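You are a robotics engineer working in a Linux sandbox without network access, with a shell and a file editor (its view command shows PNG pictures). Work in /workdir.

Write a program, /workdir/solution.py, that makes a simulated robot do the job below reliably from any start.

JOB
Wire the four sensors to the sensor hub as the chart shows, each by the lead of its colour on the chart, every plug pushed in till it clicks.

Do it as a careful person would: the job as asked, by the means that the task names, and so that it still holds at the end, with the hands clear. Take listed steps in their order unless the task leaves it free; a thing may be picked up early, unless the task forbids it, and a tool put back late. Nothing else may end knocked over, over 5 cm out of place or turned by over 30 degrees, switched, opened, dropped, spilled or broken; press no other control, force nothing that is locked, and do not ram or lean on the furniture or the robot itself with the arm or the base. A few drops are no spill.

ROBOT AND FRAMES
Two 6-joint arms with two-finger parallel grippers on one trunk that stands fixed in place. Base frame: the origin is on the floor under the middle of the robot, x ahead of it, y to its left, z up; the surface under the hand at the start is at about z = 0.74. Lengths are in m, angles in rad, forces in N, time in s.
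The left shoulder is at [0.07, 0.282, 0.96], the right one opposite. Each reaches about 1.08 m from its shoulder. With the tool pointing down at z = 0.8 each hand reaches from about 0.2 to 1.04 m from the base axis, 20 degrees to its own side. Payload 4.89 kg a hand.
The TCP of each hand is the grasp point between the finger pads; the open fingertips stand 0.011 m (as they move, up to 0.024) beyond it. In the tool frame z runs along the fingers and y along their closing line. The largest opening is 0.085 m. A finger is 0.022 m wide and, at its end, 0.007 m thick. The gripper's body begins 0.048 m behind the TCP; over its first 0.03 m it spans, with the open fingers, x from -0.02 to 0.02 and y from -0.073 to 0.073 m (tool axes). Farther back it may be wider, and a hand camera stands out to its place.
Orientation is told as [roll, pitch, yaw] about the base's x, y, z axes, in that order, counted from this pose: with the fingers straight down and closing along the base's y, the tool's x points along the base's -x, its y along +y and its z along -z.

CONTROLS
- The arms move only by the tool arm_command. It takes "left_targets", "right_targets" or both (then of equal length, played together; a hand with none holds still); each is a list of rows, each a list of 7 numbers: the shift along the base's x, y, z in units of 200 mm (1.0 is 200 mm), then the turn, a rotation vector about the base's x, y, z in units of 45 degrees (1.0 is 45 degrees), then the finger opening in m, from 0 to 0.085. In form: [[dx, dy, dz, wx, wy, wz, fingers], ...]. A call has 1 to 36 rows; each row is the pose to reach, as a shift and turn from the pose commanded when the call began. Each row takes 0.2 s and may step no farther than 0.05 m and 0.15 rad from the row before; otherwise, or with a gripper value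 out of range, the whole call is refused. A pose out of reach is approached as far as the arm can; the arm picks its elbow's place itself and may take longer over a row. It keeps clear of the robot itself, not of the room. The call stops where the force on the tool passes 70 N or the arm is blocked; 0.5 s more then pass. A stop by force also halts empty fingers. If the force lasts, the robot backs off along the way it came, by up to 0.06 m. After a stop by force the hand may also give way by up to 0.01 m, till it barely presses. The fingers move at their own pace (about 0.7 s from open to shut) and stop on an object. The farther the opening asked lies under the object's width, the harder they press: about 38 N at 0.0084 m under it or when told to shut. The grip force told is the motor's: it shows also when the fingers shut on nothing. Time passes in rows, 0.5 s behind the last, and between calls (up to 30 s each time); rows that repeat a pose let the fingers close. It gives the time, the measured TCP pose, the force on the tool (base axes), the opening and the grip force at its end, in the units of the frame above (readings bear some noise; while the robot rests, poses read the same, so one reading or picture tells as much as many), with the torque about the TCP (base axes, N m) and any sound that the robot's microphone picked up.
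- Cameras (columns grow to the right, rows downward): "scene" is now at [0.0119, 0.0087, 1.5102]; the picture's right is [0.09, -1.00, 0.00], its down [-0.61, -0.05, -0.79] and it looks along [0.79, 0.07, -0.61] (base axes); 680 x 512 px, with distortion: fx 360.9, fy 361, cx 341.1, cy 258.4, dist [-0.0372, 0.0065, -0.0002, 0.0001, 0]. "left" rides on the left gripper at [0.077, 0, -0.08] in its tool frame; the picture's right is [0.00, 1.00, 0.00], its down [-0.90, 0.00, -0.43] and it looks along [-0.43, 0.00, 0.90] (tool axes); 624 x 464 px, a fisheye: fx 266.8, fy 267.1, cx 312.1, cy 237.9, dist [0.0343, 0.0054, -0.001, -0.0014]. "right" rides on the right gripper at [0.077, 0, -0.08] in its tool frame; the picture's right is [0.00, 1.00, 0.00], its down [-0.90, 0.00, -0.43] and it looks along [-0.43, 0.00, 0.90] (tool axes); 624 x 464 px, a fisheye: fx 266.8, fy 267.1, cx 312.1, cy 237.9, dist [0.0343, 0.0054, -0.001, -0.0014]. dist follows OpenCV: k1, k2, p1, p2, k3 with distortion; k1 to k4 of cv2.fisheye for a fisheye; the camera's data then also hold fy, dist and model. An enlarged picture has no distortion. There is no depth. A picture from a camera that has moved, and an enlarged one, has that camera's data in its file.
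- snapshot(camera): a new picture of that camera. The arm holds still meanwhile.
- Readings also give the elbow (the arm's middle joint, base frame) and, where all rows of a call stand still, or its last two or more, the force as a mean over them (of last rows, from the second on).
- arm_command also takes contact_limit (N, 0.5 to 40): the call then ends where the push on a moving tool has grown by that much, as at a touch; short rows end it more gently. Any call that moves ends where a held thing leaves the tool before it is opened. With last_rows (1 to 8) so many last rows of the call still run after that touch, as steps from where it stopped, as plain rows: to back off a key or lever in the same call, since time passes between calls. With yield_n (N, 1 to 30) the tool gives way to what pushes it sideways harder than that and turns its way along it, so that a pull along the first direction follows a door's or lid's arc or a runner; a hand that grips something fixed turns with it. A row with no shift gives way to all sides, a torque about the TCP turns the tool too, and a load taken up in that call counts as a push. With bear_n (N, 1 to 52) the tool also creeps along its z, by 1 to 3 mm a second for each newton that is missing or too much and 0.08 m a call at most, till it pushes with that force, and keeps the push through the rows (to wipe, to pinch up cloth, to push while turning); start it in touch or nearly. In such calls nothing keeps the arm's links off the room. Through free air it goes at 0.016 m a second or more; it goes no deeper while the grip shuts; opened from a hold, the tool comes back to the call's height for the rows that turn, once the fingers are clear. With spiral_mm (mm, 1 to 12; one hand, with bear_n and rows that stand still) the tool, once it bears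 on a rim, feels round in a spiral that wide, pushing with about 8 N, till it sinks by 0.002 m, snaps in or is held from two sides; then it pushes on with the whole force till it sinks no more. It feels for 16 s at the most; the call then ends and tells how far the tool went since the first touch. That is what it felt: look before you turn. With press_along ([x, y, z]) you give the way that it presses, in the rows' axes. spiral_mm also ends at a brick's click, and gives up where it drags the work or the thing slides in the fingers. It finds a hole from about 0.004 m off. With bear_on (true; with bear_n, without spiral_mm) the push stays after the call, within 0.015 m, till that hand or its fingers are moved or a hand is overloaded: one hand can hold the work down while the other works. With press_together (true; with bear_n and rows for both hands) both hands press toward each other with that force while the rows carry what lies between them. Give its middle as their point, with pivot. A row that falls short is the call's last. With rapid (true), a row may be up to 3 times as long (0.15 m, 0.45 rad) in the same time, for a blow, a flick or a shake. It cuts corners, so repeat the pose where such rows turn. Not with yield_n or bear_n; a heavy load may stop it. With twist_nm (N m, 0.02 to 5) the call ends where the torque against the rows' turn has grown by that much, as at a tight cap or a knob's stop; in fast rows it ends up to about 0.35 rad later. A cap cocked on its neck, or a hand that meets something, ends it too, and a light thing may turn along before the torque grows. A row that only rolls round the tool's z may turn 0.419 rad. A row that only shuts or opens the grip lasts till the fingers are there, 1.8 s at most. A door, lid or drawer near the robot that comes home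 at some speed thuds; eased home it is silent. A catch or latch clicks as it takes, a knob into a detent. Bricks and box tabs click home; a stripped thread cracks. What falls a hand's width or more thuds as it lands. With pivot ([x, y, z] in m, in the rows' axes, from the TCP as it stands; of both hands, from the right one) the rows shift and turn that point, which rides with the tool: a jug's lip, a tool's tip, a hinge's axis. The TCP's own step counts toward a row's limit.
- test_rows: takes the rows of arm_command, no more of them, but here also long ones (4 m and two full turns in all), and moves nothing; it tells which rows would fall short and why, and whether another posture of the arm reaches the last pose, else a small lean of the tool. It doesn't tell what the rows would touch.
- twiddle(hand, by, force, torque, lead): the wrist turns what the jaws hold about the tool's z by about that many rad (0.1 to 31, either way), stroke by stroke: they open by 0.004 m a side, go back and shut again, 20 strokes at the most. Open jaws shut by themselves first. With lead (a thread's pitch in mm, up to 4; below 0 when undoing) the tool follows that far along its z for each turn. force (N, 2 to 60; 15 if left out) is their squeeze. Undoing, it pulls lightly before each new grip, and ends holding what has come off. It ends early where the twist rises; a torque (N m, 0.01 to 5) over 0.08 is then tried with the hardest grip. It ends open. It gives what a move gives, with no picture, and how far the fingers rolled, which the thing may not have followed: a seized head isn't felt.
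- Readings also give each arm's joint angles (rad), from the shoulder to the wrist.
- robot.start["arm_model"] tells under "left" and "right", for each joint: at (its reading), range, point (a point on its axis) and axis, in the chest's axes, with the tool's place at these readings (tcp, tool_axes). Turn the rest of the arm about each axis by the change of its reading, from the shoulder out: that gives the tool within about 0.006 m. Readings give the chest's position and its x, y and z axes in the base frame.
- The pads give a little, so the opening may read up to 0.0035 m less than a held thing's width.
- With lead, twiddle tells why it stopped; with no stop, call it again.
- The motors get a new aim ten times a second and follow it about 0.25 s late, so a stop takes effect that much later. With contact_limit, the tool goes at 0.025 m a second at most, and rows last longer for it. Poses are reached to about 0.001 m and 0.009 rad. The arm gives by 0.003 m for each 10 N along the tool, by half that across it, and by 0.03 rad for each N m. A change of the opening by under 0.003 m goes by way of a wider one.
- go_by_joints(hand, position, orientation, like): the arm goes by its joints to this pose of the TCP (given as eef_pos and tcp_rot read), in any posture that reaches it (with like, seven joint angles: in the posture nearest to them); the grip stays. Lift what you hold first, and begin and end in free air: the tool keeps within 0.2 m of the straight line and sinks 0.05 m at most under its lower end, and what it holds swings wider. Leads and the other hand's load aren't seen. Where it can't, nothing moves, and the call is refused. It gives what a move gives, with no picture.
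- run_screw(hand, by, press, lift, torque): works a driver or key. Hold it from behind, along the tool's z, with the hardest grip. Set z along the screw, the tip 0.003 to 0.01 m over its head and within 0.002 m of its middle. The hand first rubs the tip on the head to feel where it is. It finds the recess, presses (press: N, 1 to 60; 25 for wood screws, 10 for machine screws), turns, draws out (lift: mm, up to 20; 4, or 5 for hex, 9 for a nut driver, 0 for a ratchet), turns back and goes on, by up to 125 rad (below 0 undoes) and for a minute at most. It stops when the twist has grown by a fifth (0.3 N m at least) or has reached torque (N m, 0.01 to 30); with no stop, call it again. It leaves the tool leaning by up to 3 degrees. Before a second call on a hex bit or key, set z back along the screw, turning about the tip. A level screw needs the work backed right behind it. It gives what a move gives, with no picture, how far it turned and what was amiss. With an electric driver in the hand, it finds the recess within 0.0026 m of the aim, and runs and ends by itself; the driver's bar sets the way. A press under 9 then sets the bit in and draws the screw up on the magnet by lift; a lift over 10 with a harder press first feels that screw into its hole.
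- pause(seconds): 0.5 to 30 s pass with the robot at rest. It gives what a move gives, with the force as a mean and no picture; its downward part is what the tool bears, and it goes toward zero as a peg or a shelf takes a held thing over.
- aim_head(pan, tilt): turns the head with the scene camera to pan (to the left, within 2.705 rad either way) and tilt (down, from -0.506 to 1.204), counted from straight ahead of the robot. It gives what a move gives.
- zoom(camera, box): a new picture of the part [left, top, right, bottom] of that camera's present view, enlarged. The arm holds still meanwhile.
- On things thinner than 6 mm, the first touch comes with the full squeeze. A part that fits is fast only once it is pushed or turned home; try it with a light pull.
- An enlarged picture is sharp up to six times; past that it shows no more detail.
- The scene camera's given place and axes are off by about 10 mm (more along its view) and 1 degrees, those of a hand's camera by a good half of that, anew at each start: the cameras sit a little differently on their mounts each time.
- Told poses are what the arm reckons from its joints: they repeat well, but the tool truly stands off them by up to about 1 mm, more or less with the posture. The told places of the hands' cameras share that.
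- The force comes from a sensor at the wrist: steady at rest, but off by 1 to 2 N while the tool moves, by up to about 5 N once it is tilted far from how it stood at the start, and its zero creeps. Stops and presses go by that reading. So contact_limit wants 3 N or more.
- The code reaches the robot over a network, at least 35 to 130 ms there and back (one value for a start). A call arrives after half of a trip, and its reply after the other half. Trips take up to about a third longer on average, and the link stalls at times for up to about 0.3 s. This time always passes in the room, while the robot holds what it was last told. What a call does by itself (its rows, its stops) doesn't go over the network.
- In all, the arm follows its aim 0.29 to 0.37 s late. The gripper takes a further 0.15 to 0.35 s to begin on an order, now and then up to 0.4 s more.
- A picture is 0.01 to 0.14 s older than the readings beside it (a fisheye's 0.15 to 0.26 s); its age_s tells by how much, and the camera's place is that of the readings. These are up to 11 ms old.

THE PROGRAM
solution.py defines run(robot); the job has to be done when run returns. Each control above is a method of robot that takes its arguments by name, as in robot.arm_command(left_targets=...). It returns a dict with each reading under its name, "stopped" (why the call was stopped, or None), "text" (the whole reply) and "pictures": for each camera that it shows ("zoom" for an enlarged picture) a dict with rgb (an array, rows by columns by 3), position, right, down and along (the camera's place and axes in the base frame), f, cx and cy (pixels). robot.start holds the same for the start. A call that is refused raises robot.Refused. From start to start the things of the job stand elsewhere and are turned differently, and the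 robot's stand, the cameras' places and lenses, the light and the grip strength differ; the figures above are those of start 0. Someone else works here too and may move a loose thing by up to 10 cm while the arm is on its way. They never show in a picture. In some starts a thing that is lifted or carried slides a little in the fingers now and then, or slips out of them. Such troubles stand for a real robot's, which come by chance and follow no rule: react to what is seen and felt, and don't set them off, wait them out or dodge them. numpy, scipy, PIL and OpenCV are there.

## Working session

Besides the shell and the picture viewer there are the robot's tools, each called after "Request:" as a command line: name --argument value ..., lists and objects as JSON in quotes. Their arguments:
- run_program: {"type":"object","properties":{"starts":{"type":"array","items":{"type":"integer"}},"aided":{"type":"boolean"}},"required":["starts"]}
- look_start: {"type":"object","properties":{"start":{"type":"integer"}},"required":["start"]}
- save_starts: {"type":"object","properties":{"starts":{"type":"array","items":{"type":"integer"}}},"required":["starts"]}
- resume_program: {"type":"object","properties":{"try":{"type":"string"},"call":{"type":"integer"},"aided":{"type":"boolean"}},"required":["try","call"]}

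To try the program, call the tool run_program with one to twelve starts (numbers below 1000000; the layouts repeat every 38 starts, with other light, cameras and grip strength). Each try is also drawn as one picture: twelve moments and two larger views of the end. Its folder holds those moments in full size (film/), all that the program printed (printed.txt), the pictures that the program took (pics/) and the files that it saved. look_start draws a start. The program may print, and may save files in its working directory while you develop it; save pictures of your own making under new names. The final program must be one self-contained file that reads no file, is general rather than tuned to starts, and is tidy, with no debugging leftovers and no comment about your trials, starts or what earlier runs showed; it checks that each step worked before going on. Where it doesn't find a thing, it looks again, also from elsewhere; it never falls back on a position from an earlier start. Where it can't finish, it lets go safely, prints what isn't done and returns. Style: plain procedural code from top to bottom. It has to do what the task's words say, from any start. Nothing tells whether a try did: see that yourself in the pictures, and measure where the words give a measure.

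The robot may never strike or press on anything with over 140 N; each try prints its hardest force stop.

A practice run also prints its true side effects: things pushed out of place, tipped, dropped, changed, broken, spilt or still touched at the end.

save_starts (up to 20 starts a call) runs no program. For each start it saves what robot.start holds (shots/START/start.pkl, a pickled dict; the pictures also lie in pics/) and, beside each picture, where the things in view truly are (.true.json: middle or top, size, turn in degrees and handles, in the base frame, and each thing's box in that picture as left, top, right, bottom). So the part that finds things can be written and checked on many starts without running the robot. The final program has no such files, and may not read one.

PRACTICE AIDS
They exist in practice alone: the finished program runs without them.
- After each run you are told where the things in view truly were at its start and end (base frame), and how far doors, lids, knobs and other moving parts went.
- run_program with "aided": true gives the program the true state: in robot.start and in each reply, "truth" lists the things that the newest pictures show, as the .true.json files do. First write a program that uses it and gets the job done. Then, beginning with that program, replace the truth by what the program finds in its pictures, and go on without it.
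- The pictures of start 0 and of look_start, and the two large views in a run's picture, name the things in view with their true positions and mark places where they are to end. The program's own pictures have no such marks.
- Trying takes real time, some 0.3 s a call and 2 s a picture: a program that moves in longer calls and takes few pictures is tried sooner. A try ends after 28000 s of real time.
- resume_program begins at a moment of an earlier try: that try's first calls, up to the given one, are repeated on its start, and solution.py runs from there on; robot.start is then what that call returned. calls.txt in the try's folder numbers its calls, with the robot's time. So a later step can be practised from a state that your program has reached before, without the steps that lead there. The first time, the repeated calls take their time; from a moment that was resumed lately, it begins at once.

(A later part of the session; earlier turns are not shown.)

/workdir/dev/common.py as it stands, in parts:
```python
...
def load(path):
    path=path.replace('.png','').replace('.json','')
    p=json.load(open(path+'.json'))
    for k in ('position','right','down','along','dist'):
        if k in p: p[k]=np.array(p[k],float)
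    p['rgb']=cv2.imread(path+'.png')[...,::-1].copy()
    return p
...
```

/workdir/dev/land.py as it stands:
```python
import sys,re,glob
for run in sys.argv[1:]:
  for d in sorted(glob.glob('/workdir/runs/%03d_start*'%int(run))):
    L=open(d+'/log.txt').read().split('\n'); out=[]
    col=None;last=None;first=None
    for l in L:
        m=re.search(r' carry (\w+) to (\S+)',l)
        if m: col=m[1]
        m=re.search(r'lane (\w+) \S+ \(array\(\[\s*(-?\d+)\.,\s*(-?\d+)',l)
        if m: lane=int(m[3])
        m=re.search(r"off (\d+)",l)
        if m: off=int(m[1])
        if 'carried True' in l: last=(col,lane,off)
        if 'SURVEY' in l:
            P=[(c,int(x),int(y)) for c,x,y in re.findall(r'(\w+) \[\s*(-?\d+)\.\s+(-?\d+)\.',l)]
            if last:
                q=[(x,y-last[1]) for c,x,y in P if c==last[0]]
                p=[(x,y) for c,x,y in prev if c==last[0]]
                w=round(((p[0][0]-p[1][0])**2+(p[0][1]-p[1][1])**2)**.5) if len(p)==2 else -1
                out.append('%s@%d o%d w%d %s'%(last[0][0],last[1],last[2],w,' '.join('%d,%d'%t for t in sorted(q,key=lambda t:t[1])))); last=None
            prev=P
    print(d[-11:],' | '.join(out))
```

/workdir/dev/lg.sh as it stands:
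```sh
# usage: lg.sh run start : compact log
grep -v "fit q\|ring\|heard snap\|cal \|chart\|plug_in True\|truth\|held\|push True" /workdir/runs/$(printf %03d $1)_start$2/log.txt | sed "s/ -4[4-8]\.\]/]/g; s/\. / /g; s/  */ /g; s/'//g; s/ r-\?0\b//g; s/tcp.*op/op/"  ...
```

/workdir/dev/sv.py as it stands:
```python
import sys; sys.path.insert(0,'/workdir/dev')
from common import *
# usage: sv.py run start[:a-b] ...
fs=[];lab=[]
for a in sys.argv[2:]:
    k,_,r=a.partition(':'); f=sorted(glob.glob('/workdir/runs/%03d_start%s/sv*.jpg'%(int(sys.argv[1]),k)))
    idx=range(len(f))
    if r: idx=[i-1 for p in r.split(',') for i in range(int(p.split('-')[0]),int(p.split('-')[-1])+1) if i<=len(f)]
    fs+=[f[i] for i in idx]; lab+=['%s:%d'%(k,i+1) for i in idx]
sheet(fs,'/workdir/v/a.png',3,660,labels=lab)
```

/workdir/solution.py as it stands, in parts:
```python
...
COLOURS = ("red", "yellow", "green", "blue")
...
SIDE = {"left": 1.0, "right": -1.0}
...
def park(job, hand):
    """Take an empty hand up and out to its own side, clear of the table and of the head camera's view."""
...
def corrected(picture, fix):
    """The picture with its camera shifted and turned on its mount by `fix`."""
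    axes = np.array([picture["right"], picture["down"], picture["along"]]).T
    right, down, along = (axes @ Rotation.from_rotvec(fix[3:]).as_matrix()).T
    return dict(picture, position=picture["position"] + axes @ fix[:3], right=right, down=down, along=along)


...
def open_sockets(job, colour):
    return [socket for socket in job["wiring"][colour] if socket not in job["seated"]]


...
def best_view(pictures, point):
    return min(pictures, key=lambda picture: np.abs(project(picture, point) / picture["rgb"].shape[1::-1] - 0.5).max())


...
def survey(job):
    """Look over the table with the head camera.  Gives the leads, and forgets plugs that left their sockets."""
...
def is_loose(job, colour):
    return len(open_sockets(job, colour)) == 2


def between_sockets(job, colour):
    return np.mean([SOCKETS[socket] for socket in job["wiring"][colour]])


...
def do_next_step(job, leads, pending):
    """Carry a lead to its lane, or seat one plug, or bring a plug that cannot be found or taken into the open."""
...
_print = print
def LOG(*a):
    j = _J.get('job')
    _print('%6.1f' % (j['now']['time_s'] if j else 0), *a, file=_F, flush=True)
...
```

```bash
cd /workdir && cat > dev/t11.py <<'E'
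# smoke test: replays saved surveys with a stub robot
import sys,pickle,time,os; sys.path.insert(0,'/workdir/dev')
from common import *
os.makedirs('/tmp/smoke',exist_ok=True); os.chdir('/tmp/smoke')
exec(open('/workdir/solution.py').read())
class Stub:
    def __init__(s,start,views): s.start=start; s.now=dict(start); s.views=views; s.k=0
    def arm_command(s,**k):
        for h in SIDE:
            if h+'_targets' in k:
                rows=np.array(k[h+'_targets']); assert len(rows)<=36
                d=np.diff(np.r_[np.zeros((1,7)),rows],axis=0); assert np.linalg.norm(d[:,:3],axis=1).max()*0.2<=0.05
                R=Rotation.from_rotvec(np.r_[np.zeros((1,3)),rows[:,3:6]]*np.pi/4); assert (R[1:]*R[:-1].inv()).magnitude().max()<=0.15
                r=rows[-1]; s.now=dict(s.now); s.now[h+'_eef_pos']=np.array(s.now[h+'_eef_pos'])+0.2*r[:3]
                s.now[h+'_tcp_rot']=(Rotation.from_rotvec(r[3:6]*np.pi/4)*Rotation.from_euler('xyz',s.now[h+'_tcp_rot'])).as_euler('xyz')
                s.now[h+'_opening']=max(r[6],0.004); s.now['stopped']=None; s.now['time_s']+=0.2*len(rows)+0.5
        return s.now
    def zoom(s,camera,box):
        if camera=='scene': s.k+=1; return {'pictures':{'zoom':dict(s.views[(s.k-1)%3])}}
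        p=best_view(s.views,np.array(s.now[camera+'_eef_pos'])*[1,1,0]+[0,0,0.74]); return {'pictures':{'zoom':corrected(p,s.fix)}}
run_=int(sys.argv[1])
for a in sys.argv[2:]:
    k,steps=a.split(':')
    d='/workdir/runs/%03d_start%s/'%(run_,k)
    fs=[f for f in sorted(glob.glob(d+'pics/*zoom.json')) if json.load(open(f))['position'][2]>1.4][2:]
    for n in map(int,steps.split(',')):
        job=pickle.load(open(d+'job%02d.pkl'%n,'rb')); start=pickle.load(open('/workdir/shots/0/start.pkl','rb'))
        rb=Stub(start,[load(f) for f in fs[3*n-3:3*n]]); rb.fix=job['fix']['scene']
        job.update({'robot':rb,'now':start,'sounds':[],'head':load(glob.glob(d+'pics/*_scene.png')[-1]),'given up':set()}); job.setdefault('carries',[])
        job['fix']=dict(job['fix'],left=np.zeros(6),right=np.zeros(6))
        for h in SIDE: park(job,h)
        leads=survey(job)
        if os.environ.get('HIDE'):
            for l in leads.values(): l['plugs']=[]
        pending=[c for c in COLOURS if open_sockets(job,c)]
        LOG('=====',k,n); do_next_step(job,leads,sorted(pending,key=lambda c:(is_loose(job,c),-abs(between_sockets(job,c)))))
os.system("grep -v 'SURVEY\|fit q\|under {}' log.txt | cut -c1-150"); _print(_N)
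E
ls shots | head -3; time python dev/t11.py 14 0:1,2,3 3:1,3,4,13 26:1; HIDE=1 python dev/t11.py 14 3:8,14
```

```text
0
1
10
   4.6 ===== 0 1
   4.6  carry green to 0.53
   7.3   cable [-182.  300.  -52.] (array([-183.,  299.,  -52.]), array([-189.,  296.,  -52.]), 'move c0.34 t-277 w18 lean-0 roll0 h20', 'off 7')
   7.3   lane left 0.00 (array([-218.,  529.,  -23.]), 'tilt 0.1')
  12.7  take True short -2.6 tcp [-188.8  296.1  -32.8] F [0. 0. 0.] op 4.0
  35.8  carried True left
   4.6 ===== 0 2
   4.6  carry red to -0.40
   7.9   cable [ -47. -282.  -52.] (array([ -42., -280.,  -52.]), array([ -48., -280.,  -52.]), 'move c0.35 t-277 w18 lean-0 roll0 h5', 'off 6')
   7.9   lane right 0.00 (array([-326., -399.,  -23.]), 'tilt 0.0')
  13.7  take True short -2.6 tcp [ -48.2 -280.1  -32.4] F [0. 0. 0.] op 4.0
  36.2  carried True right
   4.6 under {'yellow': ['red']}
   4.6 ===== 0 3
   4.6  carry blue to -0.20
   7.3   cable [-157.  387.  -52.] (array([-152.,  389.,  -52.]), array([-152.,  386.,  -52.]), 'move c0.21 t-277 w18 lean-0 roll0 h25', 'off 3')
   7.3   lane left 0.00 (array([-324., -201.,  -23.]), 'tilt 0.5')
  12.7  take True short -2.6 tcp [-151.7  386.   -32.8] F [0. 0. 0.] op 4.0
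  34.8  carried True left
   4.6 under {'red': ['yellow']}
   4.6 ===== 3 1
   4.6  carry green to 0.53
   7.3   cable [-132.  314.  -52.] (array([-130.,  313.,  -52.]), array([-127.,  310.,  -52.]), 'move c0.46 t-277 w18 lean-0 roll0 h-20', 'off 4')
   7.3   lane left 0.00 (array([-214.,  530.,  -23.]), 'tilt 0.2')
  12.5  take True short -2.6 tcp [-126.9  310.   -32.3] F [0. 0. 0.] op 4.0
  35.4  carried True left
   4.6 ===== 3 3
   4.6  carry blue to -0.20
   7.1   cable [-173.  305.  -52.] (array([-177.,  301.,  -52.]), array([-138.,  289.,  -52.]), 'move c1.17 t-277 w18 lean-0 roll0 h-55', 'off 41')
  13.3  take True short -2.6 tcp [-137.9  289.   -32.3] F [0. 0. 0.] op 4.0
  19.9  laid at [-119.6  347.9  -25.8]
  19.9  carried False left
   4.6 ===== 3 4
   4.6  carry green to 0.49
   8.9   cable [ -6. -91. -52.] (array([-10., -92., -52.]), array([-25., -92., -52.]), 'move c1.12 t-277 w18 lean-0 roll0 h-0', 'off 15')
   8.9   lane left 0.00 (array([-225.,  490.,  -22.]), 'tilt 0.2')
  16.1  take True short -2.6 tcp [-25.  -92.  -32.3] F [0. 0. 0.] op 4.0
  40.2  carried True left
   4.6 under {'blue': ['red']}
   4.6 ===== 3 13
   4.6  choose ('red [  22. -385.  -46.] h-15 r0', 'right', 'hub 2')
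   7.9  close ('red [  22. -385.  -46.] h-15 r-1', 'move c3.61 t-61 w14 lean-0 roll0 h-9')
  13.7  take True short -2.6 tcp [ -37.4 -372.4  -32.9] F [0. 0. 0.] op 4.0
  19.1  laid at [-139.6 -387.1  -30.3]
   4.6 ===== 26 1
   4.6  carry green to 0.53
   7.3   cable [-260.  376.  -52.] (array([-261.,  375.,  -52.]), array([-234.,  375.,  -52.]), 'move c0.80 t-277 w18 lean-0 roll0 h-20', 'off 27')
   7.3   lane left 0.00 (array([-238.,  530.,  -22.]), 'tilt 0.3')
  12.5  take True short -2.6 tcp [-233.7  374.8  -32.6] F [0. 0. 0.] op 4.0
  37.7  carried True left
{'pic': 0, 'steps': 8, 'moves': 2, 'carries': 7, 'pushes': 0, 'bad': ['draw', 'carry@20']}
   4.6 ===== 3 8
  12.2  choose ('blue [ -83. -213.  -46.] h-62 r0', 'right', 'chain encoder')
  15.9  close ('blue [ -83. -213.  -47.] h-63 r-1', 'PROPER c0.00 t0 w28 lean11 roll0 h-63')
  22.3  take False short -1.8 tcp [ -84.4 -209.9  -30.4] F [0. 0. 0.] op 4.0
   4.6 under {'blue': ['red']}
   4.6 ===== 3 14
  18.6  choose ('red [-202. -324.  -46.] h-65 r0', 'right', 'hub 2')
  21.5  close ('red [-201. -324.  -46.] h-64 r-1', 'PROPER c0.00 t0 w28 lean10 roll0 h-64')
  27.9  take False short -1.8 tcp [-202.7 -320.9  -30.5] F [0. 0. 0.] op 4.0
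{'pic': 0, 'steps': 2, 'moves': 0, 'carries': 0, 'pushes': 0, 'bad': ['search1', 'take@22', 'search1', 'take@28']}/workdir/dev/t11.py:37: SyntaxWarning: invalid escape sequence '\|'
  os.system("grep -v 'SURVEY\|fit q\|under {}' log.txt | cut -c1-150"); _print(_N)

real	0m14.743s
user	0m13.554s
sys	0m1.730s
/workdir/dev/t11.py:37: SyntaxWarning: invalid escape sequence '\|'
  os.system("grep -v 'SURVEY\|fit q\|under {}' log.txt | cut -c1-150"); _print(_N)
```

Request:
run_program --starts '[41,42,44,45,48,50,52,54,67,70,73,75]'

```text
start 41: the program ran to its end; ended at 487 s after 244 calls; force stops 0; side effects: none; picture: runs/015_start41/film.png
truly, at the start (base frame, m): yellow lead middle [0.641, -0.153, 0.744]; yellow plug middle [0.621, 0.001, 0.748], turned -20.0 degrees; yellow plug middle [0.671, -0.016, 0.748], turned -165.0 degrees; green lead middle [0.656, 0.297, 0.744]; green plug middle [0.615, 0.147, 0.748], turned 174.0 degrees; green plug middle [0.661, 0.157, 0.748], turned 176.0 degrees; red lead middle [0.638, -0.073, 0.743]; red plug middle [0.661, 0.081, 0.748], turned -10.0 degrees; red plug middle [0.701, 0.053, 0.748], turned 161.0 degrees; blue lead middle [0.694, 0.302, 0.745]; blue plug middle [0.747, 0.161, 0.748], turned 22.0 degrees; blue plug middle [0.784, 0.188, 0.748], turned 33.0 degrees
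truly, at the end (base frame, m): yellow lead middle [0.676, 0.262, 0.765]; yellow plug middle [0.799, 0.41, 0.794], turned -110.0 degrees; yellow plug middle [0.799, 0.118, 0.794], turned 106.0 degrees; green lead middle [0.689, 0.167, 0.771]; green plug middle [0.799, 0.295, 0.794], turned -20.0 degrees; green plug middle [0.799, 0.046, 0.794], turned 7.0 degrees; red lead middle [0.69, 0.033, 0.771]; red plug middle [0.799, -0.095, 0.794], turned -110.0 degrees; red plug middle [0.8, 0.154, 0.793], turned 151.0 degrees; blue lead middle [0.665, -0.096, 0.765]; blue plug middle [0.799, -0.21, 0.794], turned -68.0 degrees; blue plug middle [0.799, 0.01, 0.794], turned 76.0 degrees
seated 8 steps 13 carries 5 moves 0 pushes 8 t 487

start 42: the program ran to its end; ended at 491 s after 245 calls; force stops 0; side effects: none; picture: runs/015_start42/film.png
truly, at the start (base frame, m): yellow lead middle [0.697, -0.326, 0.743]; yellow plug middle [0.673, -0.171, 0.748], turned -175.0 degrees; yellow plug middle [0.709, -0.19, 0.748], turned 3.0 degrees; green lead middle [0.716, 0.119, 0.744]; green plug middle [0.659, -0.015, 0.748], turned 177.0 degrees; green plug middle [0.709, -0.03, 0.748], turned 171.0 degrees; red lead middle [0.766, -0.345, 0.744]; red plug middle [0.79, -0.192, 0.748], turned 162.0 degrees; red plug middle [0.828, -0.219, 0.748], turned 164.0 degrees; blue lead middle [0.747, 0.121, 0.745]; blue plug middle [0.764, -0.031, 0.748], turned -167.0 degrees; blue plug middle [0.801, -0.01, 0.748], turned -167.0 degrees
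truly, at the end (base frame, m): yellow lead middle [0.726, 0.061, 0.764]; yellow plug middle [0.85, 0.21, 0.793], turned -121.0 degrees; yellow plug middle [0.849, -0.082, 0.793], turned 151.0 degrees; green lead middle [0.739, -0.033, 0.771]; green plug middle [0.85, 0.095, 0.793], turned 51.0 degrees; green plug middle [0.85, -0.154, 0.793], turned 79.0 degrees; red lead middle [0.74, -0.167, 0.771]; red plug middle [0.849, -0.295, 0.794], turned 178.0 degrees; red plug middle [0.85, -0.046, 0.793], turned 90.0 degrees; blue lead middle [0.715, -0.294, 0.765]; blue plug middle [0.849, -0.41, 0.793], turned -81.0 degrees; blue plug middle [0.849, -0.19, 0.794], turned -65.0 degrees
seated 8 steps 13 carries 5 moves 0 pushes 8 t 491

start 44: the program ran to its end; ended at 507 s after 245 calls; force stops 0; side effects: none; picture: runs/015_start44/film.png
truly, at the start (base frame, m): yellow lead middle [0.668, -0.182, 0.744]; yellow plug middle [0.607, -0.037, 0.748], turned 15.0 degrees; yellow plug middle [0.653, -0.046, 0.748], turned 9.0 degrees; green lead middle [0.672, 0.312, 0.743]; green plug middle [0.627, 0.163, 0.748], turned 171.0 degrees; green plug middle [0.675, 0.172, 0.748], turned 171.0 degrees; red lead middle [0.7, -0.21, 0.745]; red plug middle [0.752, -0.069, 0.748], turned -28.0 degrees; red plug middle [0.781, -0.092, 0.748], turned -27.0 degrees; blue lead middle [0.763, 0.224, 0.743]; blue plug middle [0.709, 0.083, 0.748], turned 157.0 degrees; blue plug middle [0.758, 0.08, 0.748], turned -23.0 degrees; wiring chart middle [1.022, 0.109, 0.903], turned -92.0 degrees
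truly, at the end (base frame, m): yellow lead middle [0.676, 0.212, 0.765]; yellow plug middle [0.8, 0.36, 0.793], turned -104.0 degrees; yellow plug middle [0.799, 0.068, 0.793], turned 96.0 degrees; green lead middle [0.689, 0.117, 0.772]; green plug middle [0.799, 0.245, 0.794], turned -50.0 degrees; green plug middle [0.799, -0.004, 0.794], turned 68.0 degrees; red lead middle [0.691, -0.016, 0.771]; red plug middle [0.799, -0.145, 0.794], turned -118.0 degrees; red plug middle [0.8, 0.104, 0.793], turned 101.0 degrees; blue lead middle [0.665, -0.154, 0.765]; blue plug middle [0.799, -0.26, 0.794], turned -64.0 degrees; blue plug middle [0.799, -0.04, 0.794], turned 83.0 degrees
seated 8 steps 13 carries 5 moves 0 pushes 8 t 507

start 45: the program ran to its end; ended at 552 s after 273 calls; force stops 0; side effects: none; picture: runs/015_start45/film.png
truly, at the start (base frame, m): yellow lead middle [0.647, -0.303, 0.745]; yellow plug middle [0.636, -0.149, 0.748], turned -14.0 degrees; yellow plug middle [0.684, -0.168, 0.748], turned -152.0 degrees; green lead middle [0.619, 0.075, 0.743]; green plug middle [0.629, -0.085, 0.748], turned 7.0 degrees; green plug middle [0.672, -0.05, 0.748], turned 14.0 degrees; red lead middle [0.678, -0.308, 0.744]; red plug middle [0.728, -0.162, 0.748], turned 155.0 degrees; red plug middle [0.762, -0.195, 0.748], turned 156.0 degrees; blue lead middle [0.738, 0.109, 0.743]; blue plug middle [0.749, -0.044, 0.748], turned -171.0 degrees; blue plug middle [0.79, -0.024, 0.748], turned 17.0 degrees
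truly, at the end (base frame, m): yellow lead middle [0.676, 0.061, 0.766]; yellow plug middle [0.799, 0.21, 0.794], turned -95.0 degrees; yellow plug middle [0.799, -0.082, 0.794], turned 102.0 degrees; green lead middle [0.689, -0.034, 0.773]; green plug middle [0.799, 0.095, 0.794], turned -18.0 degrees; green plug middle [0.799, -0.154, 0.794], turned 64.0 degrees; red lead middle [0.691, -0.174, 0.773]; red plug middle [0.799, -0.046, 0.794], turned -76.0 degrees; red plug middle [0.799, -0.295, 0.794], turned 66.0 degrees; blue lead middle [0.665, -0.297, 0.766]; blue plug middle [0.799, -0.41, 0.794], turned -72.0 degrees; blue plug middle [0.799, -0.19, 0.794], turned 79.0 degrees
seated 8 steps 15 carries 7 moves 2 pushes 8 t 552 draw carry@234 draw carry@258

start 48: the program ran to its end; ended at 543 s after 255 calls; force stops 0; side effects: none; picture: runs/015_start48/film.png
truly, at the start (base frame, m): yellow lead middle [0.769, -0.321, 0.744]; yellow plug middle [0.743, -0.175, 0.748], turned 15.0 degrees; yellow plug middle [0.792, -0.178, 0.748], turned 15.0 degrees; green lead middle [0.668, 0.17, 0.743]; green plug middle [0.632, 0.018, 0.748], turned 175.0 degrees; green plug middle [0.679, 0.03, 0.748], turned 174.0 degrees; red lead middle [0.747, -0.235, 0.743]; red plug middle [0.723, -0.086, 0.748], turned -172.0 degrees; red plug middle [0.771, -0.094, 0.748], turned 10.0 degrees; blue lead middle [0.772, 0.168, 0.743]; blue plug middle [0.728, 0.028, 0.748], turned 157.0 degrees; blue plug middle [0.777, 0.024, 0.748], turned -23.0 degrees
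truly, at the end (base frame, m): yellow lead middle [0.676, 0.171, 0.766]; yellow plug middle [0.8, 0.309, 0.794], turned -106.0 degrees; yellow plug middle [0.8, 0.018, 0.793], turned 153.0 degrees; green lead middle [0.686, 0.067, 0.775]; green plug middle [0.799, 0.195, 0.794], turned -80.0 degrees; green plug middle [0.799, -0.054, 0.794], turned 19.0 degrees; red lead middle [0.697, -0.074, 0.777]; red plug middle [0.8, 0.054, 0.793], turned -88.0 degrees; red plug middle [0.799, -0.195, 0.794], turned -141.0 degrees; blue lead middle [0.665, -0.209, 0.767]; blue plug middle [0.799, -0.31, 0.794], turned 17.0 degrees; blue plug middle [0.799, -0.09, 0.794], turned 80.0 degrees
seated 8 steps 14 carries 5 moves 0 pushes 8 t 542 take@402

start 50: the program ran to its end; ended at 496 s after 245 calls; force stops 0; side effects: none; picture: runs/015_start50/film.png
truly, at the start (base frame, m): yellow lead middle [0.71, -0.208, 0.745]; yellow plug middle [0.613, -0.088, 0.748], turned 24.0 degrees; yellow plug middle [0.681, -0.064, 0.748], turned -134.0 degrees; green lead middle [0.678, 0.256, 0.743]; green plug middle [0.627, 0.108, 0.748], turned 169.0 degrees; green plug middle [0.675, 0.115, 0.748], turned 169.0 degrees; red lead middle [0.715, -0.193, 0.744]; red plug middle [0.722, -0.031, 0.748], turned -8.0 degrees; red plug middle [0.764, -0.071, 0.748], turned -12.0 degrees; blue lead middle [0.769, 0.324, 0.743]; blue plug middle [0.718, 0.188, 0.748], turned 151.0 degrees; blue plug middle [0.766, 0.179, 0.748], turned -29.0 degrees
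truly, at the end (base frame, m): yellow lead middle [0.676, 0.211, 0.765]; yellow plug middle [0.8, 0.36, 0.793], turned -101.0 degrees; yellow plug middle [0.8, 0.068, 0.793], turned 103.0 degrees; green lead middle [0.689, 0.118, 0.772]; green plug middle [0.8, 0.245, 0.794], turned 15.0 degrees; green plug middle [0.8, -0.004, 0.794], turned 60.0 degrees; red lead middle [0.692, -0.026, 0.773]; red plug middle [0.8, 0.104, 0.794], turned -84.0 degrees; red plug middle [0.799, -0.145, 0.794], turned 45.0 degrees; blue lead middle [0.666, -0.161, 0.766]; blue plug middle [0.799, -0.26, 0.794], turned -38.0 degrees; blue plug middle [0.8, -0.04, 0.793], turned 81.0 degrees
seated 8 steps 13 carries 5 moves 0 pushes 8 t 496

start 52: the program ran to its end; ended at 525 s after 259 calls; force stops 0; side effects: none; picture: runs/015_start52/film.png
truly, at the start (base frame, m): yellow lead middle [0.704, -0.279, 0.743]; yellow plug middle [0.626, -0.144, 0.748], turned -161.0 degrees; yellow plug middle [0.674, -0.142, 0.748], turned 22.0 degrees; green lead middle [0.586, 0.261, 0.739]; green plug middle [0.635, 0.114, 0.748], turned -152.0 degrees; green plug middle [0.668, 0.149, 0.748], turned -152.0 degrees; red lead middle [0.701, -0.208, 0.748]; red plug middle [0.684, -0.055, 0.748], turned -2.0 degrees; red plug middle [0.73, -0.073, 0.748], turned -1.0 degrees; blue lead middle [0.777, 0.233, 0.743]; blue plug middle [0.734, 0.098, 0.748], turned 148.0 degrees; blue plug middle [0.782, 0.088, 0.748], turned -32.0 degrees
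truly, at the end (base frame, m): yellow lead middle [0.676, 0.162, 0.765]; yellow plug middle [0.8, 0.31, 0.794], turned -115.0 degrees; yellow plug middle [0.8, 0.018, 0.793], turned 92.0 degrees; green lead middle [0.689, 0.066, 0.771]; green plug middle [0.799, 0.195, 0.794], turned -53.0 degrees; green plug middle [0.799, -0.054, 0.794], turned 64.0 degrees; red lead middle [0.698, -0.067, 0.771]; red plug middle [0.8, -0.195, 0.793], turned -94.0 degrees; red plug middle [0.8, 0.054, 0.793], turned 109.0 degrees; blue lead middle [0.667, -0.216, 0.767]; blue plug middle [0.799, -0.31, 0.794], turned -38.0 degrees; blue plug middle [0.799, -0.09, 0.794], turned 75.0 degrees
seated 8 steps 14 carries 6 moves 1 pushes 8 t 524 draw carry@70

start 54: the program ran to its end; ended at 525 s after 248 calls; force stops 0; side effects: sl green a on the floor; sl green b on the floor; picture: runs/015_start54/film.png
truly, at the start (base frame, m): yellow lead middle [0.729, -0.176, 0.744]; yellow plug middle [0.678, -0.029, 0.748], turned 11.0 degrees; yellow plug middle [0.726, -0.037, 0.748], turned 8.0 degrees; green lead middle [0.712, 0.284, 0.743]; green plug middle [0.671, 0.134, 0.748], turned 172.0 degrees; green plug middle [0.718, 0.144, 0.748], turned 172.0 degrees; red lead middle [0.751, -0.24, 0.746]; red plug middle [0.792, -0.094, 0.748], turned -29.0 degrees; red plug middle [0.822, -0.116, 0.748], turned -28.0 degrees; blue lead middle [0.79, 0.173, 0.743]; blue plug middle [0.707, 0.042, 0.748], turned 156.0 degrees; blue plug middle [0.755, 0.037, 0.748], turned -24.0 degrees
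truly, at the end (base frame, m): yellow lead middle [0.726, 0.211, 0.763]; yellow plug middle [0.85, 0.36, 0.793], turned 88.0 degrees; yellow plug middle [0.85, 0.068, 0.792], turned 8.0 degrees; green lead middle [0.856, 0.672, 0.12]; green plug middle [0.971, 0.767, 0.014], turned 138.0 degrees; green plug middle [0.885, 0.629, 0.013], turned 138.0 degrees; red lead middle [0.74, -0.016, 0.771]; red plug middle [0.849, -0.145, 0.794], turned -163.0 degrees; red plug middle [0.849, 0.104, 0.794], turned 156.0 degrees; blue lead middle [0.715, -0.146, 0.765]; blue plug middle [0.849, -0.26, 0.794], turned 26.0 degrees; blue plug middle [0.85, -0.04, 0.793], turned 87.0 degrees
seated 6 steps 13 carries 5 moves 1 pushes 6 t 524 search0

start 67: the program ran to its end; ended at 533 s after 255 calls; force stops 0; side effects: none; picture: runs/015_start67/film.png
truly, at the start (base frame, m): yellow lead middle [0.726, -0.393, 0.743]; yellow plug middle [0.668, -0.242, 0.748], turned -165.0 degrees; yellow plug middle [0.717, -0.26, 0.748], turned -166.0 degrees; green lead middle [0.699, 0.047, 0.743]; green plug middle [0.661, -0.104, 0.748], turned 174.0 degrees; green plug middle [0.709, -0.092, 0.748], turned 173.0 degrees; red lead middle [0.783, -0.399, 0.745]; red plug middle [0.79, -0.233, 0.748], turned 173.0 degrees; red plug middle [0.827, -0.28, 0.748], turned 178.0 degrees; blue lead middle [0.822, 0.025, 0.743]; blue plug middle [0.781, -0.117, 0.748], turned 158.0 degrees; blue plug middle [0.83, -0.119, 0.748], turned -21.0 degrees
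truly, at the end (base frame, m): yellow lead middle [0.726, 0.061, 0.765]; yellow plug middle [0.849, 0.21, 0.794], turned -145.0 degrees; yellow plug middle [0.849, -0.082, 0.794], turned 134.0 degrees; green lead middle [0.739, -0.031, 0.771]; green plug middle [0.849, 0.095, 0.794], turned -62.0 degrees; green plug middle [0.85, -0.154, 0.793], turned 89.0 degrees; red lead middle [0.719, -0.17, 0.767]; red plug middle [0.849, -0.046, 0.794], turned 96.0 degrees; red plug middle [0.849, -0.295, 0.794], turned -118.0 degrees; blue lead middle [0.715, -0.307, 0.766]; blue plug middle [0.849, -0.41, 0.794], turned -41.0 degrees; blue plug middle [0.849, -0.19, 0.794], turned 70.0 degrees
seated 8 steps 14 carries 6 moves 0 pushes 8 t 533 take@99 carry@102

start 70: the program ran to its end; ended at 496 s after 245 calls; force stops 0; side effects: none; picture: runs/015_start70/film.png
truly, at the start (base frame, m): yellow lead middle [0.663, -0.122, 0.743]; yellow plug middle [0.665, 0.042, 0.748], turned 178.0 degrees; yellow plug middle [0.712, -0.003, 0.748], turned 176.0 degrees; green lead middle [0.729, 0.326, 0.745]; green plug middle [0.703, 0.172, 0.748], turned 178.0 degrees; green plug middle [0.75, 0.188, 0.748], turned -171.0 degrees; red lead middle [0.768, -0.227, 0.743]; red plug middle [0.783, -0.078, 0.748], turned -15.0 degrees; red plug middle [0.8, -0.089, 0.748], turned -6.0 degrees; blue lead middle [0.771, 0.273, 0.743]; blue plug middle [0.784, 0.118, 0.748], turned -168.0 degrees; blue plug middle [0.825, 0.144, 0.748], turned 13.0 degrees
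truly, at the end (base frame, m): yellow lead middle [0.726, 0.212, 0.765]; yellow plug middle [0.85, 0.36, 0.793], turned -150.0 degrees; yellow plug middle [0.85, 0.068, 0.793], turned 102.0 degrees; green lead middle [0.739, 0.116, 0.771]; green plug middle [0.85, 0.245, 0.793], turned 62.0 degrees; green plug middle [0.85, -0.004, 0.794], turned -63.0 degrees; red lead middle [0.741, -0.017, 0.77]; red plug middle [0.849, -0.145, 0.793], turned -100.0 degrees; red plug middle [0.85, 0.104, 0.793], turned 93.0 degrees; blue lead middle [0.715, -0.146, 0.764]; blue plug middle [0.849, -0.26, 0.794], turned -53.0 degrees; blue plug middle [0.849, -0.04, 0.794], turned 74.0 degrees
seated 8 steps 13 carries 5 moves 0 pushes 8 t 496

start 73: the program ran to its end; ended at 509 s after 244 calls; force stops 0; side effects: none; picture: runs/015_start73/film.png
truly, at the start (base frame, m): yellow lead middle [0.654, -0.21, 0.743]; yellow plug middle [0.623, -0.057, 0.748], turned 22.0 degrees; yellow plug middle [0.67, -0.071, 0.748], turned 3.0 degrees; green lead middle [0.696, 0.197, 0.743]; green plug middle [0.624, 0.059, 0.748], turned 160.0 degrees; green plug middle [0.673, 0.058, 0.748], turned 159.0 degrees; red lead middle [0.746, -0.295, 0.743]; red plug middle [0.739, -0.139, 0.748], turned -4.0 degrees; red plug middle [0.783, -0.16, 0.748], turned -5.0 degrees; blue lead middle [0.765, 0.217, 0.747]; blue plug middle [0.721, 0.071, 0.748], turned 166.0 degrees; blue plug middle [0.77, 0.075, 0.748], turned -14.0 degrees
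truly, at the end (base frame, m): yellow lead middle [0.676, 0.161, 0.764]; yellow plug middle [0.8, 0.31, 0.793], turned -102.0 degrees; yellow plug middle [0.8, 0.018, 0.793], turned 94.0 degrees; green lead middle [0.689, 0.067, 0.772]; green plug middle [0.8, 0.195, 0.794], turned -50.0 degrees; green plug middle [0.799, -0.054, 0.794], turned 56.0 degrees; red lead middle [0.691, -0.067, 0.771]; red plug middle [0.799, -0.195, 0.793], turned -113.0 degrees; red plug middle [0.799, 0.054, 0.794], turned 106.0 degrees; blue lead middle [0.664, -0.203, 0.766]; blue plug middle [0.799, -0.31, 0.793], turned 45.0 degrees; blue plug middle [0.8, -0.09, 0.793], turned 84.0 degrees
seated 8 steps 13 carries 5 moves 0 pushes 8 t 508

start 75: the program ran to its end; ended at 490 s after 245 calls; force stops 0; side effects: none; picture: runs/015_start75/film.png
truly, at the start (base frame, m): yellow lead middle [0.686, -0.151, 0.744]; yellow plug middle [0.63, -0.006, 0.748], turned -167.0 degrees; yellow plug middle [0.679, -0.012, 0.748], turned -167.0 degrees; green lead middle [0.695, 0.23, 0.744]; green plug middle [0.619, 0.091, 0.748], turned 160.0 degrees; green plug middle [0.667, 0.095, 0.748], turned 160.0 degrees; red lead middle [0.721, -0.304, 0.743]; red plug middle [0.745, -0.151, 0.748], turned -90.0 degrees; red plug middle [0.784, -0.179, 0.748], turned -15.0 degrees; blue lead middle [0.747, 0.268, 0.744]; blue plug middle [0.753, 0.107, 0.748], turned 10.0 degrees; blue plug middle [0.795, 0.143, 0.748], turned -179.0 degrees
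truly, at the end (base frame, m): yellow lead middle [0.677, 0.166, 0.768]; yellow plug middle [0.8, 0.018, 0.793], turned -88.0 degrees; yellow plug middle [0.8, 0.309, 0.794], turned 60.0 degrees; green lead middle [0.688, 0.066, 0.773]; green plug middle [0.8, 0.195, 0.794], turned -42.0 degrees; green plug middle [0.799, -0.054, 0.794], turned 34.0 degrees; red lead middle [0.69, -0.067, 0.772]; red plug middle [0.799, -0.195, 0.794], turned 147.0 degrees; red plug middle [0.8, 0.054, 0.793], turned 124.0 degrees; blue lead middle [0.665, -0.197, 0.765]; blue plug middle [0.799, -0.31, 0.793], turned -64.0 degrees; blue plug middle [0.799, -0.09, 0.794], turned 81.0 degrees
seated 8 steps 13 carries 5 moves 0 pushes 8 t 489
```

```bash
cd /workdir && python dev/sv.py 15 54:1-9 45:4-9 && sh dev/lg.sh 15 54 130 | grep -v SURVEY | head -48; python dev/land.py 15
```

```text
 49.3 under {yellow: [red]}
 49.3 carry green to 0.53
 55.1 cable [-135 349 -52.] (array([-127., 345., -52.]), array([-130., 345., -52.]), move c0.25 t-277 w18 lean-0 roll0 h-15, off 3
 55.1 lane left 0.00 (array([-213., 531., -23.]), tilt 0.3)
 62.1 take True short 0.7 op 4.1
 86.5 heard thud
 86.5 carried True left
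 89.8 under {yellow: [red]}
 89.8 carry red to -0.53
 95.2 cable [-147 -398 -52.] (array([-163., -390., -52.]), array([-163., -387., -52.]), move c0.19 t-277 w18 lean-0 roll0 h-45, of
 95.2 lane right 0.00 (array([-213., -531., -23.]), tilt 0.3)
 102.9 take True short 0.7 op 3.7
 126.5 carried True right
 130.7 under {}
 130.7 carry blue to 0.49
 136.4 cable [-31 231 -52.] (array([-32., 230., -52.]), array([-38., 230., -52.]), move c0.32 t-277 w18 lean-0 roll0 h-5, off 6)
 136.4 lane left 0.00 (array([-216., 491., -23.]), tilt 0.3)
 145.2 take True short 0.9 op 4.1
 170.7 carried True left
 174.8 under {}
 174.8 carry yellow to 0.16
 180.7 cable [ -46 -318 -52.] (array([ -47., -316., -52.]), array([ -46., -313., -52.]), move c0.17 t-277 w18 lean-0 roll0 h-155, 
 180.7 lane right 0.00 (array([-323., 163., -23.]), tilt 0.7)
 193.5 take True short 0.8 op 4.1
 219.9 carried True right
 224.2 under {}
 224.2 carry blue to -0.20
 228.9 cable [-223 504 -52.] (array([-221., 494., -52.]), array([-218., 491., -52.]), move c0.15 t-277 w18 lean-0 roll0 h110, off 
 228.9 lane left 0.00 (array([-325., -199., -23.]), tilt 0.5)
 238.5 take True short 1.0 op 4.1
 263.7 carried True left
 267.8 under {}
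 267.8 choose (blue [ -67 -238 ] h2, right, chain encoder)
 273.6 close (blue [ -69 -239 ] h4 r1, PROPER c0.09 t0 w28 lean13 roll0 h4)
 281.0 take True short 1.7 op 15.2
 296.2 under {}
 296.2 choose (blue [ -85 -186 ] h5, right, hub 6)
 302.0 close (blue [ -86 -186 ] h5 r1, PROPER c0.10 t0 w28 lean13 roll0 h5)
 309.5 take True short 1.5 op 15.9
 326.2 under {}
 326.2 choose (yellow [-40 32.] h-2, left, hub 3)
 332.5 close (yellow [-42 33.] h-5, move c3.45 t-45 w14 lean-0 roll0 h-5)
 341.5 take True short 0.7 op 3.3
 347.4 laid at [-124.9 23.4 -30.1]
 351.1 under {}
 351.1 choose (yellow [-77 20.] h-5, left, hub 3)
 357.0 close (yellow [-80 19.] h-4 r1, PROPER c0.00 t0 w28 lean13 roll0 h-4)
 364.6 take True short 1.5 op 15.2
015_start41 g@530 o13 w47 21,-39 12,35 | b@440 o3 w48 34,-33 32,33 | y@164 o4 w53 -86,-10 -73,54 | r@-490 o3 w49 25,-37 40,35 | b@-200 o4 w66 -84,-68 -81,29
015_start42 r@-531 o4 w47 24,-27 25,110 | y@-441 o3 w41 23,-18 | b@-159 o3 w43 -68,-54 -82,26 | g@491 o4 w39 48,-32 15,98 | y@163 o3 w-1 -86,-7 -77,80
015_start44 g@531 o4 w48 38,-40 27,30 | r@-531 o3 w38 28,-46 37,54 | b@441 o3 w48 37,-46 30,33 | y@163 o3 w44 -85,-34 -64,45 | b@-199 o3 w78 -75,-53 -89,24
015_start45 g@529 o4 w55 48,-24 19,73 | b@439 o4 w47 37,-53 26,20 | y@165 o3 w52 -82,-22 -69,44 | b@-201 o4 w74 -76,-65 -91,33 | r@-489 o4 w29 40,-42 23,35
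015_start48 g@530 o4 w49 38,-43 23,32 | r@-530 o21 w49 -15,13 6,46 | b@440 o0 w49 35,-39 36,28 | y@164 o4 w63 -77,-46 -81,31 | b@-200 o0 w67 -80,-71 -74,33
015_start50 g@530 o4 w49 40,-35 18,88 | b@440 o4 w49 27,-24 26,40 | y@164 o4 w72 -81,-22 -72,51 | r@-490 o3 w43 35,-59 30,24 | b@-200 o4 w63 -82,-36 -84,51
015_start52 g@529 o4 w52 50,-16 19,26 | r@-529 o15 w48 8,-44 22,30 | b@439 o6 w49 -24,-78 29,29 | y@165 o3 w46 -85,-26 -67,51 | b@-201 o6 w119 -86,-9 -91,42
015_start54 g@531 o3 w49  | r@-531 o3 w36 25,-32 37,52 | b@491 o6 w48 41,-30 23,28 | y@163 o3 w43 -40,-131 -37,-111 | b@-199 o4 w61 -67,-39 -88,12
015_start67 g@529 o4 w48 28,26 25,54 | r@-530 o47 w59 -42,-62 -57,32 | b@439 o3 w51 34,-40 35,32 | y@164 o4 w51 -97,-74 -66,30 | b@-160 o4 w72 -84,-72 -83,10
015_start70 g@531 o4 w48 42,-65 23,17 | r@-531 o3 w-1 29,-37 41,32 | b@441 o3 w48 46,-30 14,43 | y@163 o3 w66 -89,-44 -61,57 | b@-199 o4 w80 -69,-69 -95,38
015_start73 r@-531 o4 w49 21,-27 38,44 | y@-441 o4 w49 19,-20 37,57 | b@-199 o4 w49 -92,-109 -94,46 | g@491 o3 w49 44,-46 27,33 | y@163 o4 w79 -91,-20 -65,66
015_start75 g@529 o4 w48 48,-48 20,62 | r@-529 o4 w49 24,-38 42,37 | b@439 o3 w31 35,-51 29,26 | y@165 o4 w54 -65,-28 -88,29 | b@-201 o4 w77 -82,-75 -85,16
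```

View /workdir/v/a.png

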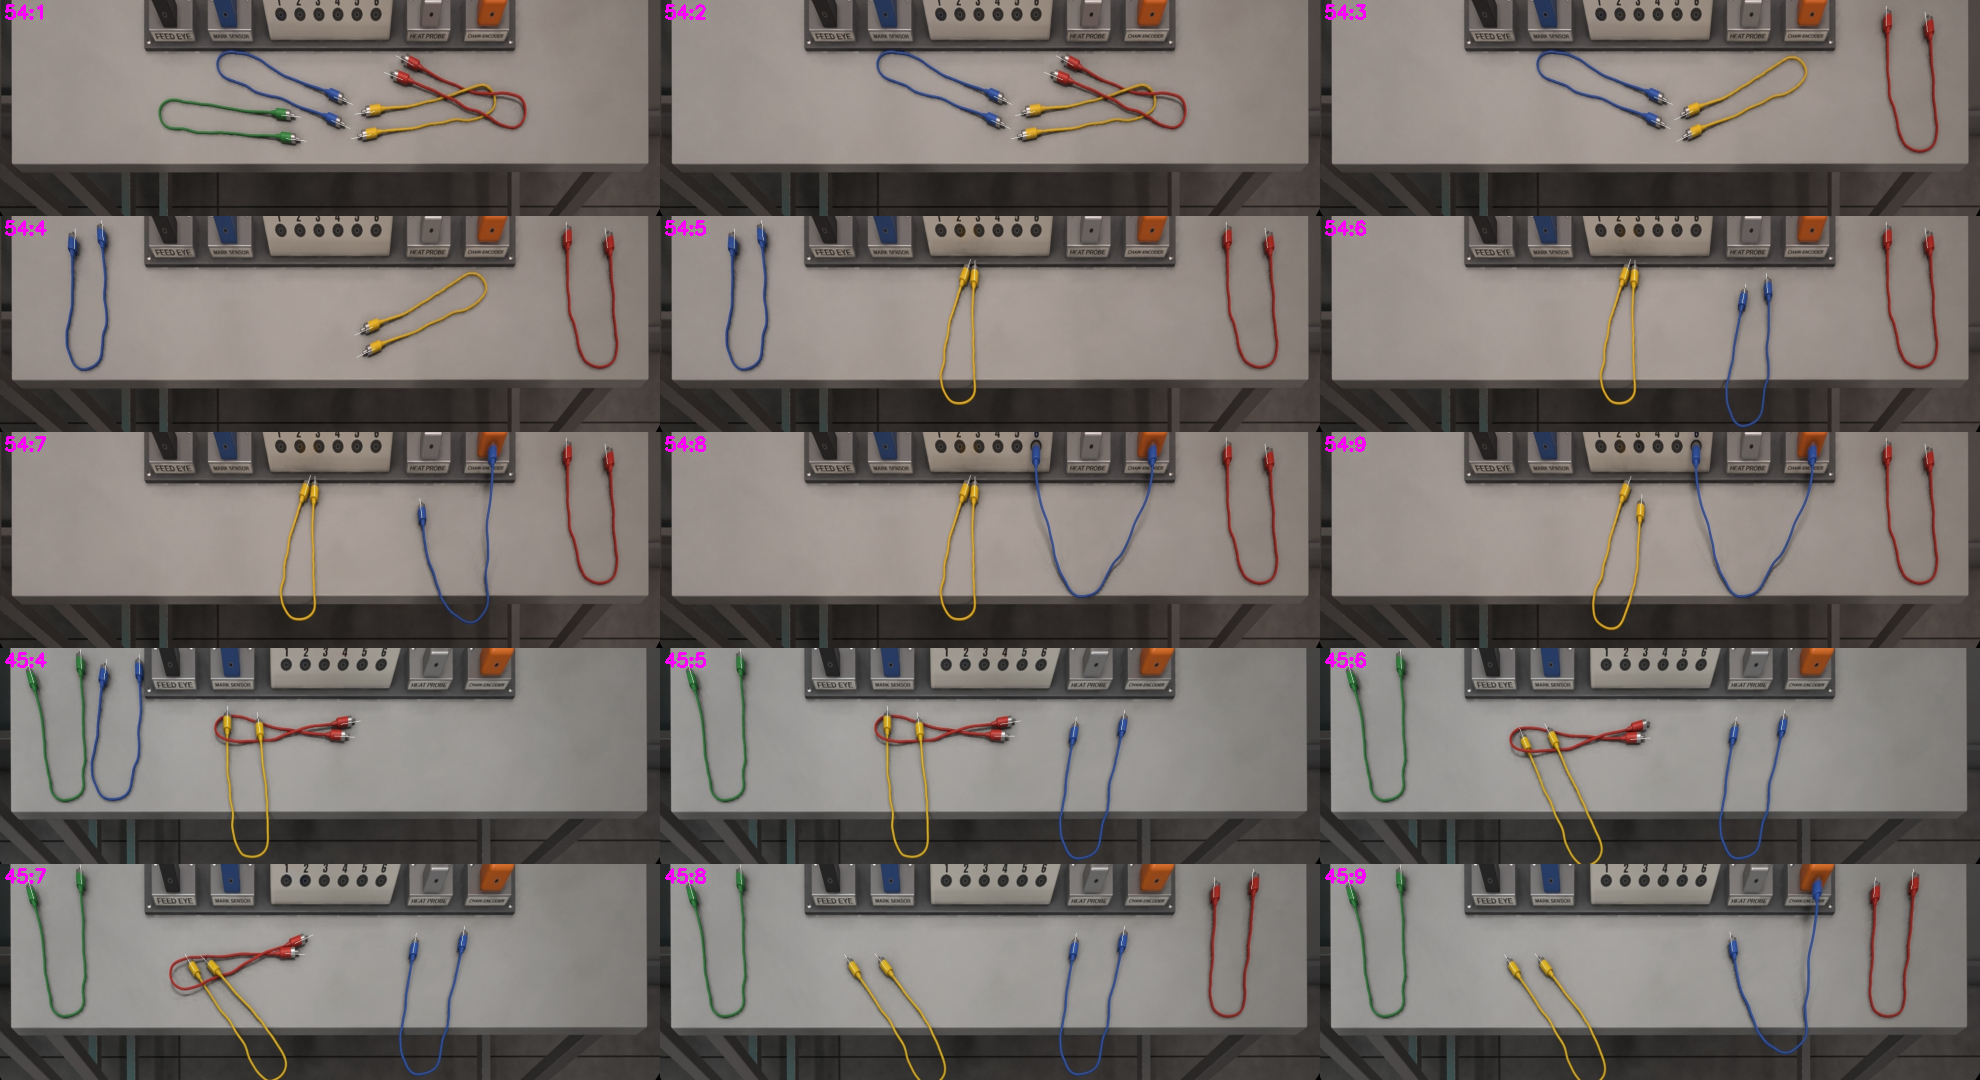

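```bash
cd /workdir && sed -n 40,62p runs/015_start54/calls.txt | cut -c1-260; ls runs/015_start54/film runs/015_start54/pics | head -20; cat runs/015_start54/printed.txt | head -5
```

```text
40 75.8 s arm_command
41 83.2 s arm_command
42 84.5 s arm_command
43 86.5 s arm_command
44 89.8 s arm_command
45 89.9 s zoom
46 90.0 s zoom
47 90.2 s zoom
48 95.2 s arm_command
49 95.3 s zoom
50 98.5 s arm_command
51 100.6 s arm_command
52 101.5 s arm_command
53 102.9 s arm_command
54 110.0 s arm_command
55 115.7 s arm_command
56 123.2 s arm_command
57 124.5 s arm_command
58 126.5 s arm_command
59 130.7 s arm_command
60 130.8 s zoom
61 131.0 s zoom
62 131.2 s zoom
runs/015_start54/film:
00_0s.png
01_21s.png
02_49s.png
03_69s.png
04_95s.png
05_131s.png
06_181s.png
07_229s.png
08_293s.png
09_344s.png
10_429s.png
11_525s.png

runs/015_start54/pics:
000_left.json
000_left.png
000_right.json
000_right.png
000_scene.json
seated 6 steps 13 carries 5 moves 1 pushes 6 t 524 search0
```

```bash
cd /workdir && cat > solution.py <<'E'
import time, cv2, numpy as np
def run(robot):
    print(robot.start['left_eef_pos'], robot.start['left_opening'])
    ims=[]
    for k in range(8):
        p=robot.zoom(camera='scene',box=[0,40,260,330])['pictures']['zoom']['rgb']
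        ims.append(cv2.resize(p[...,::-1],(390,435))); time.sleep(0.08)
    ims.append(cv2.resize(robot.snapshot(camera='left')['pictures']['left']['rgb'][::-1,::-1,::-1],(390,435)))
    ims.append(ims[0]*0)
    cv2.imwrite('seq.jpg',np.vstack([np.hstack(ims[:5]),np.hstack(ims[5:])]))
E
```

```text
(no output)
```

Request:
resume_program --try "015_start54" --call 40

```text
start 54: the program ran to its end; ended at 78 s after 9 calls; force stops 0; side effects: sl green lead is still touched; picture: runs/016_start54/film.png
truly, at the start (base frame, m): yellow lead middle [0.729, -0.176, 0.744]; yellow plug middle [0.678, -0.029, 0.748], turned 11.0 degrees; yellow plug middle [0.726, -0.037, 0.748], turned 8.0 degrees; green lead middle [0.712, 0.284, 0.743]; green plug middle [0.671, 0.134, 0.748], turned 172.0 degrees; green plug middle [0.718, 0.144, 0.748], turned 172.0 degrees; red lead middle [0.751, -0.24, 0.746]; red plug middle [0.792, -0.094, 0.748], turned -29.0 degrees; red plug middle [0.822, -0.116, 0.748], turned -28.0 degrees; blue lead middle [0.79, 0.173, 0.743]; blue plug middle [0.707, 0.042, 0.748], turned 156.0 degrees; blue plug middle [0.755, 0.037, 0.748], turned -24.0 degrees
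truly, at the end (base frame, m): yellow lead middle [0.729, -0.176, 0.744]; yellow plug middle [0.678, -0.029, 0.748], turned 11.0 degrees; yellow plug middle [0.726, -0.037, 0.748], turned 8.0 degrees; green lead middle [0.959, 0.587, 0.938]; green plug middle [0.957, 0.565, 0.776], turned -2.0 degrees; green plug middle [0.968, 0.631, 0.81], turned -8.0 degrees; red lead middle [0.751, -0.24, 0.746]; red plug middle [0.792, -0.094, 0.748], turned -29.0 degrees; red plug middle [0.822, -0.116, 0.748], turned -28.0 degrees; blue lead middle [0.79, 0.173, 0.743]; blue plug middle [0.707, 0.042, 0.748], turned 156.0 degrees; blue plug middle [0.755, 0.037, 0.748], turned -24.0 degrees
[0.9487, 0.5786, 1.0702] 0.0037
```

Request:
resume_program --try "015_start54" --call 41

```text
start 54: the program ran to its end; ended at 85 s after 9 calls; force stops 0; side effects: sl green lead is still touched; picture: runs/017_start54/film.png
truly, at the start (base frame, m): yellow lead middle [0.729, -0.176, 0.744]; yellow plug middle [0.678, -0.029, 0.748], turned 11.0 degrees; yellow plug middle [0.726, -0.037, 0.748], turned 8.0 degrees; green lead middle [0.712, 0.284, 0.743]; green plug middle [0.671, 0.134, 0.748], turned 172.0 degrees; green plug middle [0.718, 0.144, 0.748], turned 172.0 degrees; red lead middle [0.751, -0.24, 0.746]; red plug middle [0.792, -0.094, 0.748], turned -29.0 degrees; red plug middle [0.822, -0.116, 0.748], turned -28.0 degrees; blue lead middle [0.79, 0.173, 0.743]; blue plug middle [0.707, 0.042, 0.748], turned 156.0 degrees; blue plug middle [0.755, 0.037, 0.748], turned -24.0 degrees
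truly, at the end (base frame, m): yellow lead middle [0.729, -0.176, 0.744]; yellow plug middle [0.678, -0.029, 0.748], turned 11.0 degrees; yellow plug middle [0.726, -0.037, 0.748], turned 8.0 degrees; green lead middle [0.727, 0.608, 0.735]; green plug middle [0.91, 0.556, 0.748], turned -82.0 degrees; green plug middle [0.723, 0.729, 0.624], turned 75.0 degrees; red lead middle [0.751, -0.24, 0.746]; red plug middle [0.792, -0.094, 0.748], turned -29.0 degrees; red plug middle [0.822, -0.116, 0.748], turned -28.0 degrees; blue lead middle [0.79, 0.173, 0.743]; blue plug middle [0.707, 0.042, 0.748], turned 156.0 degrees; blue plug middle [0.755, 0.037, 0.748], turned -24.0 degrees
[0.652, 0.5805, 0.7714] 0.0041
```

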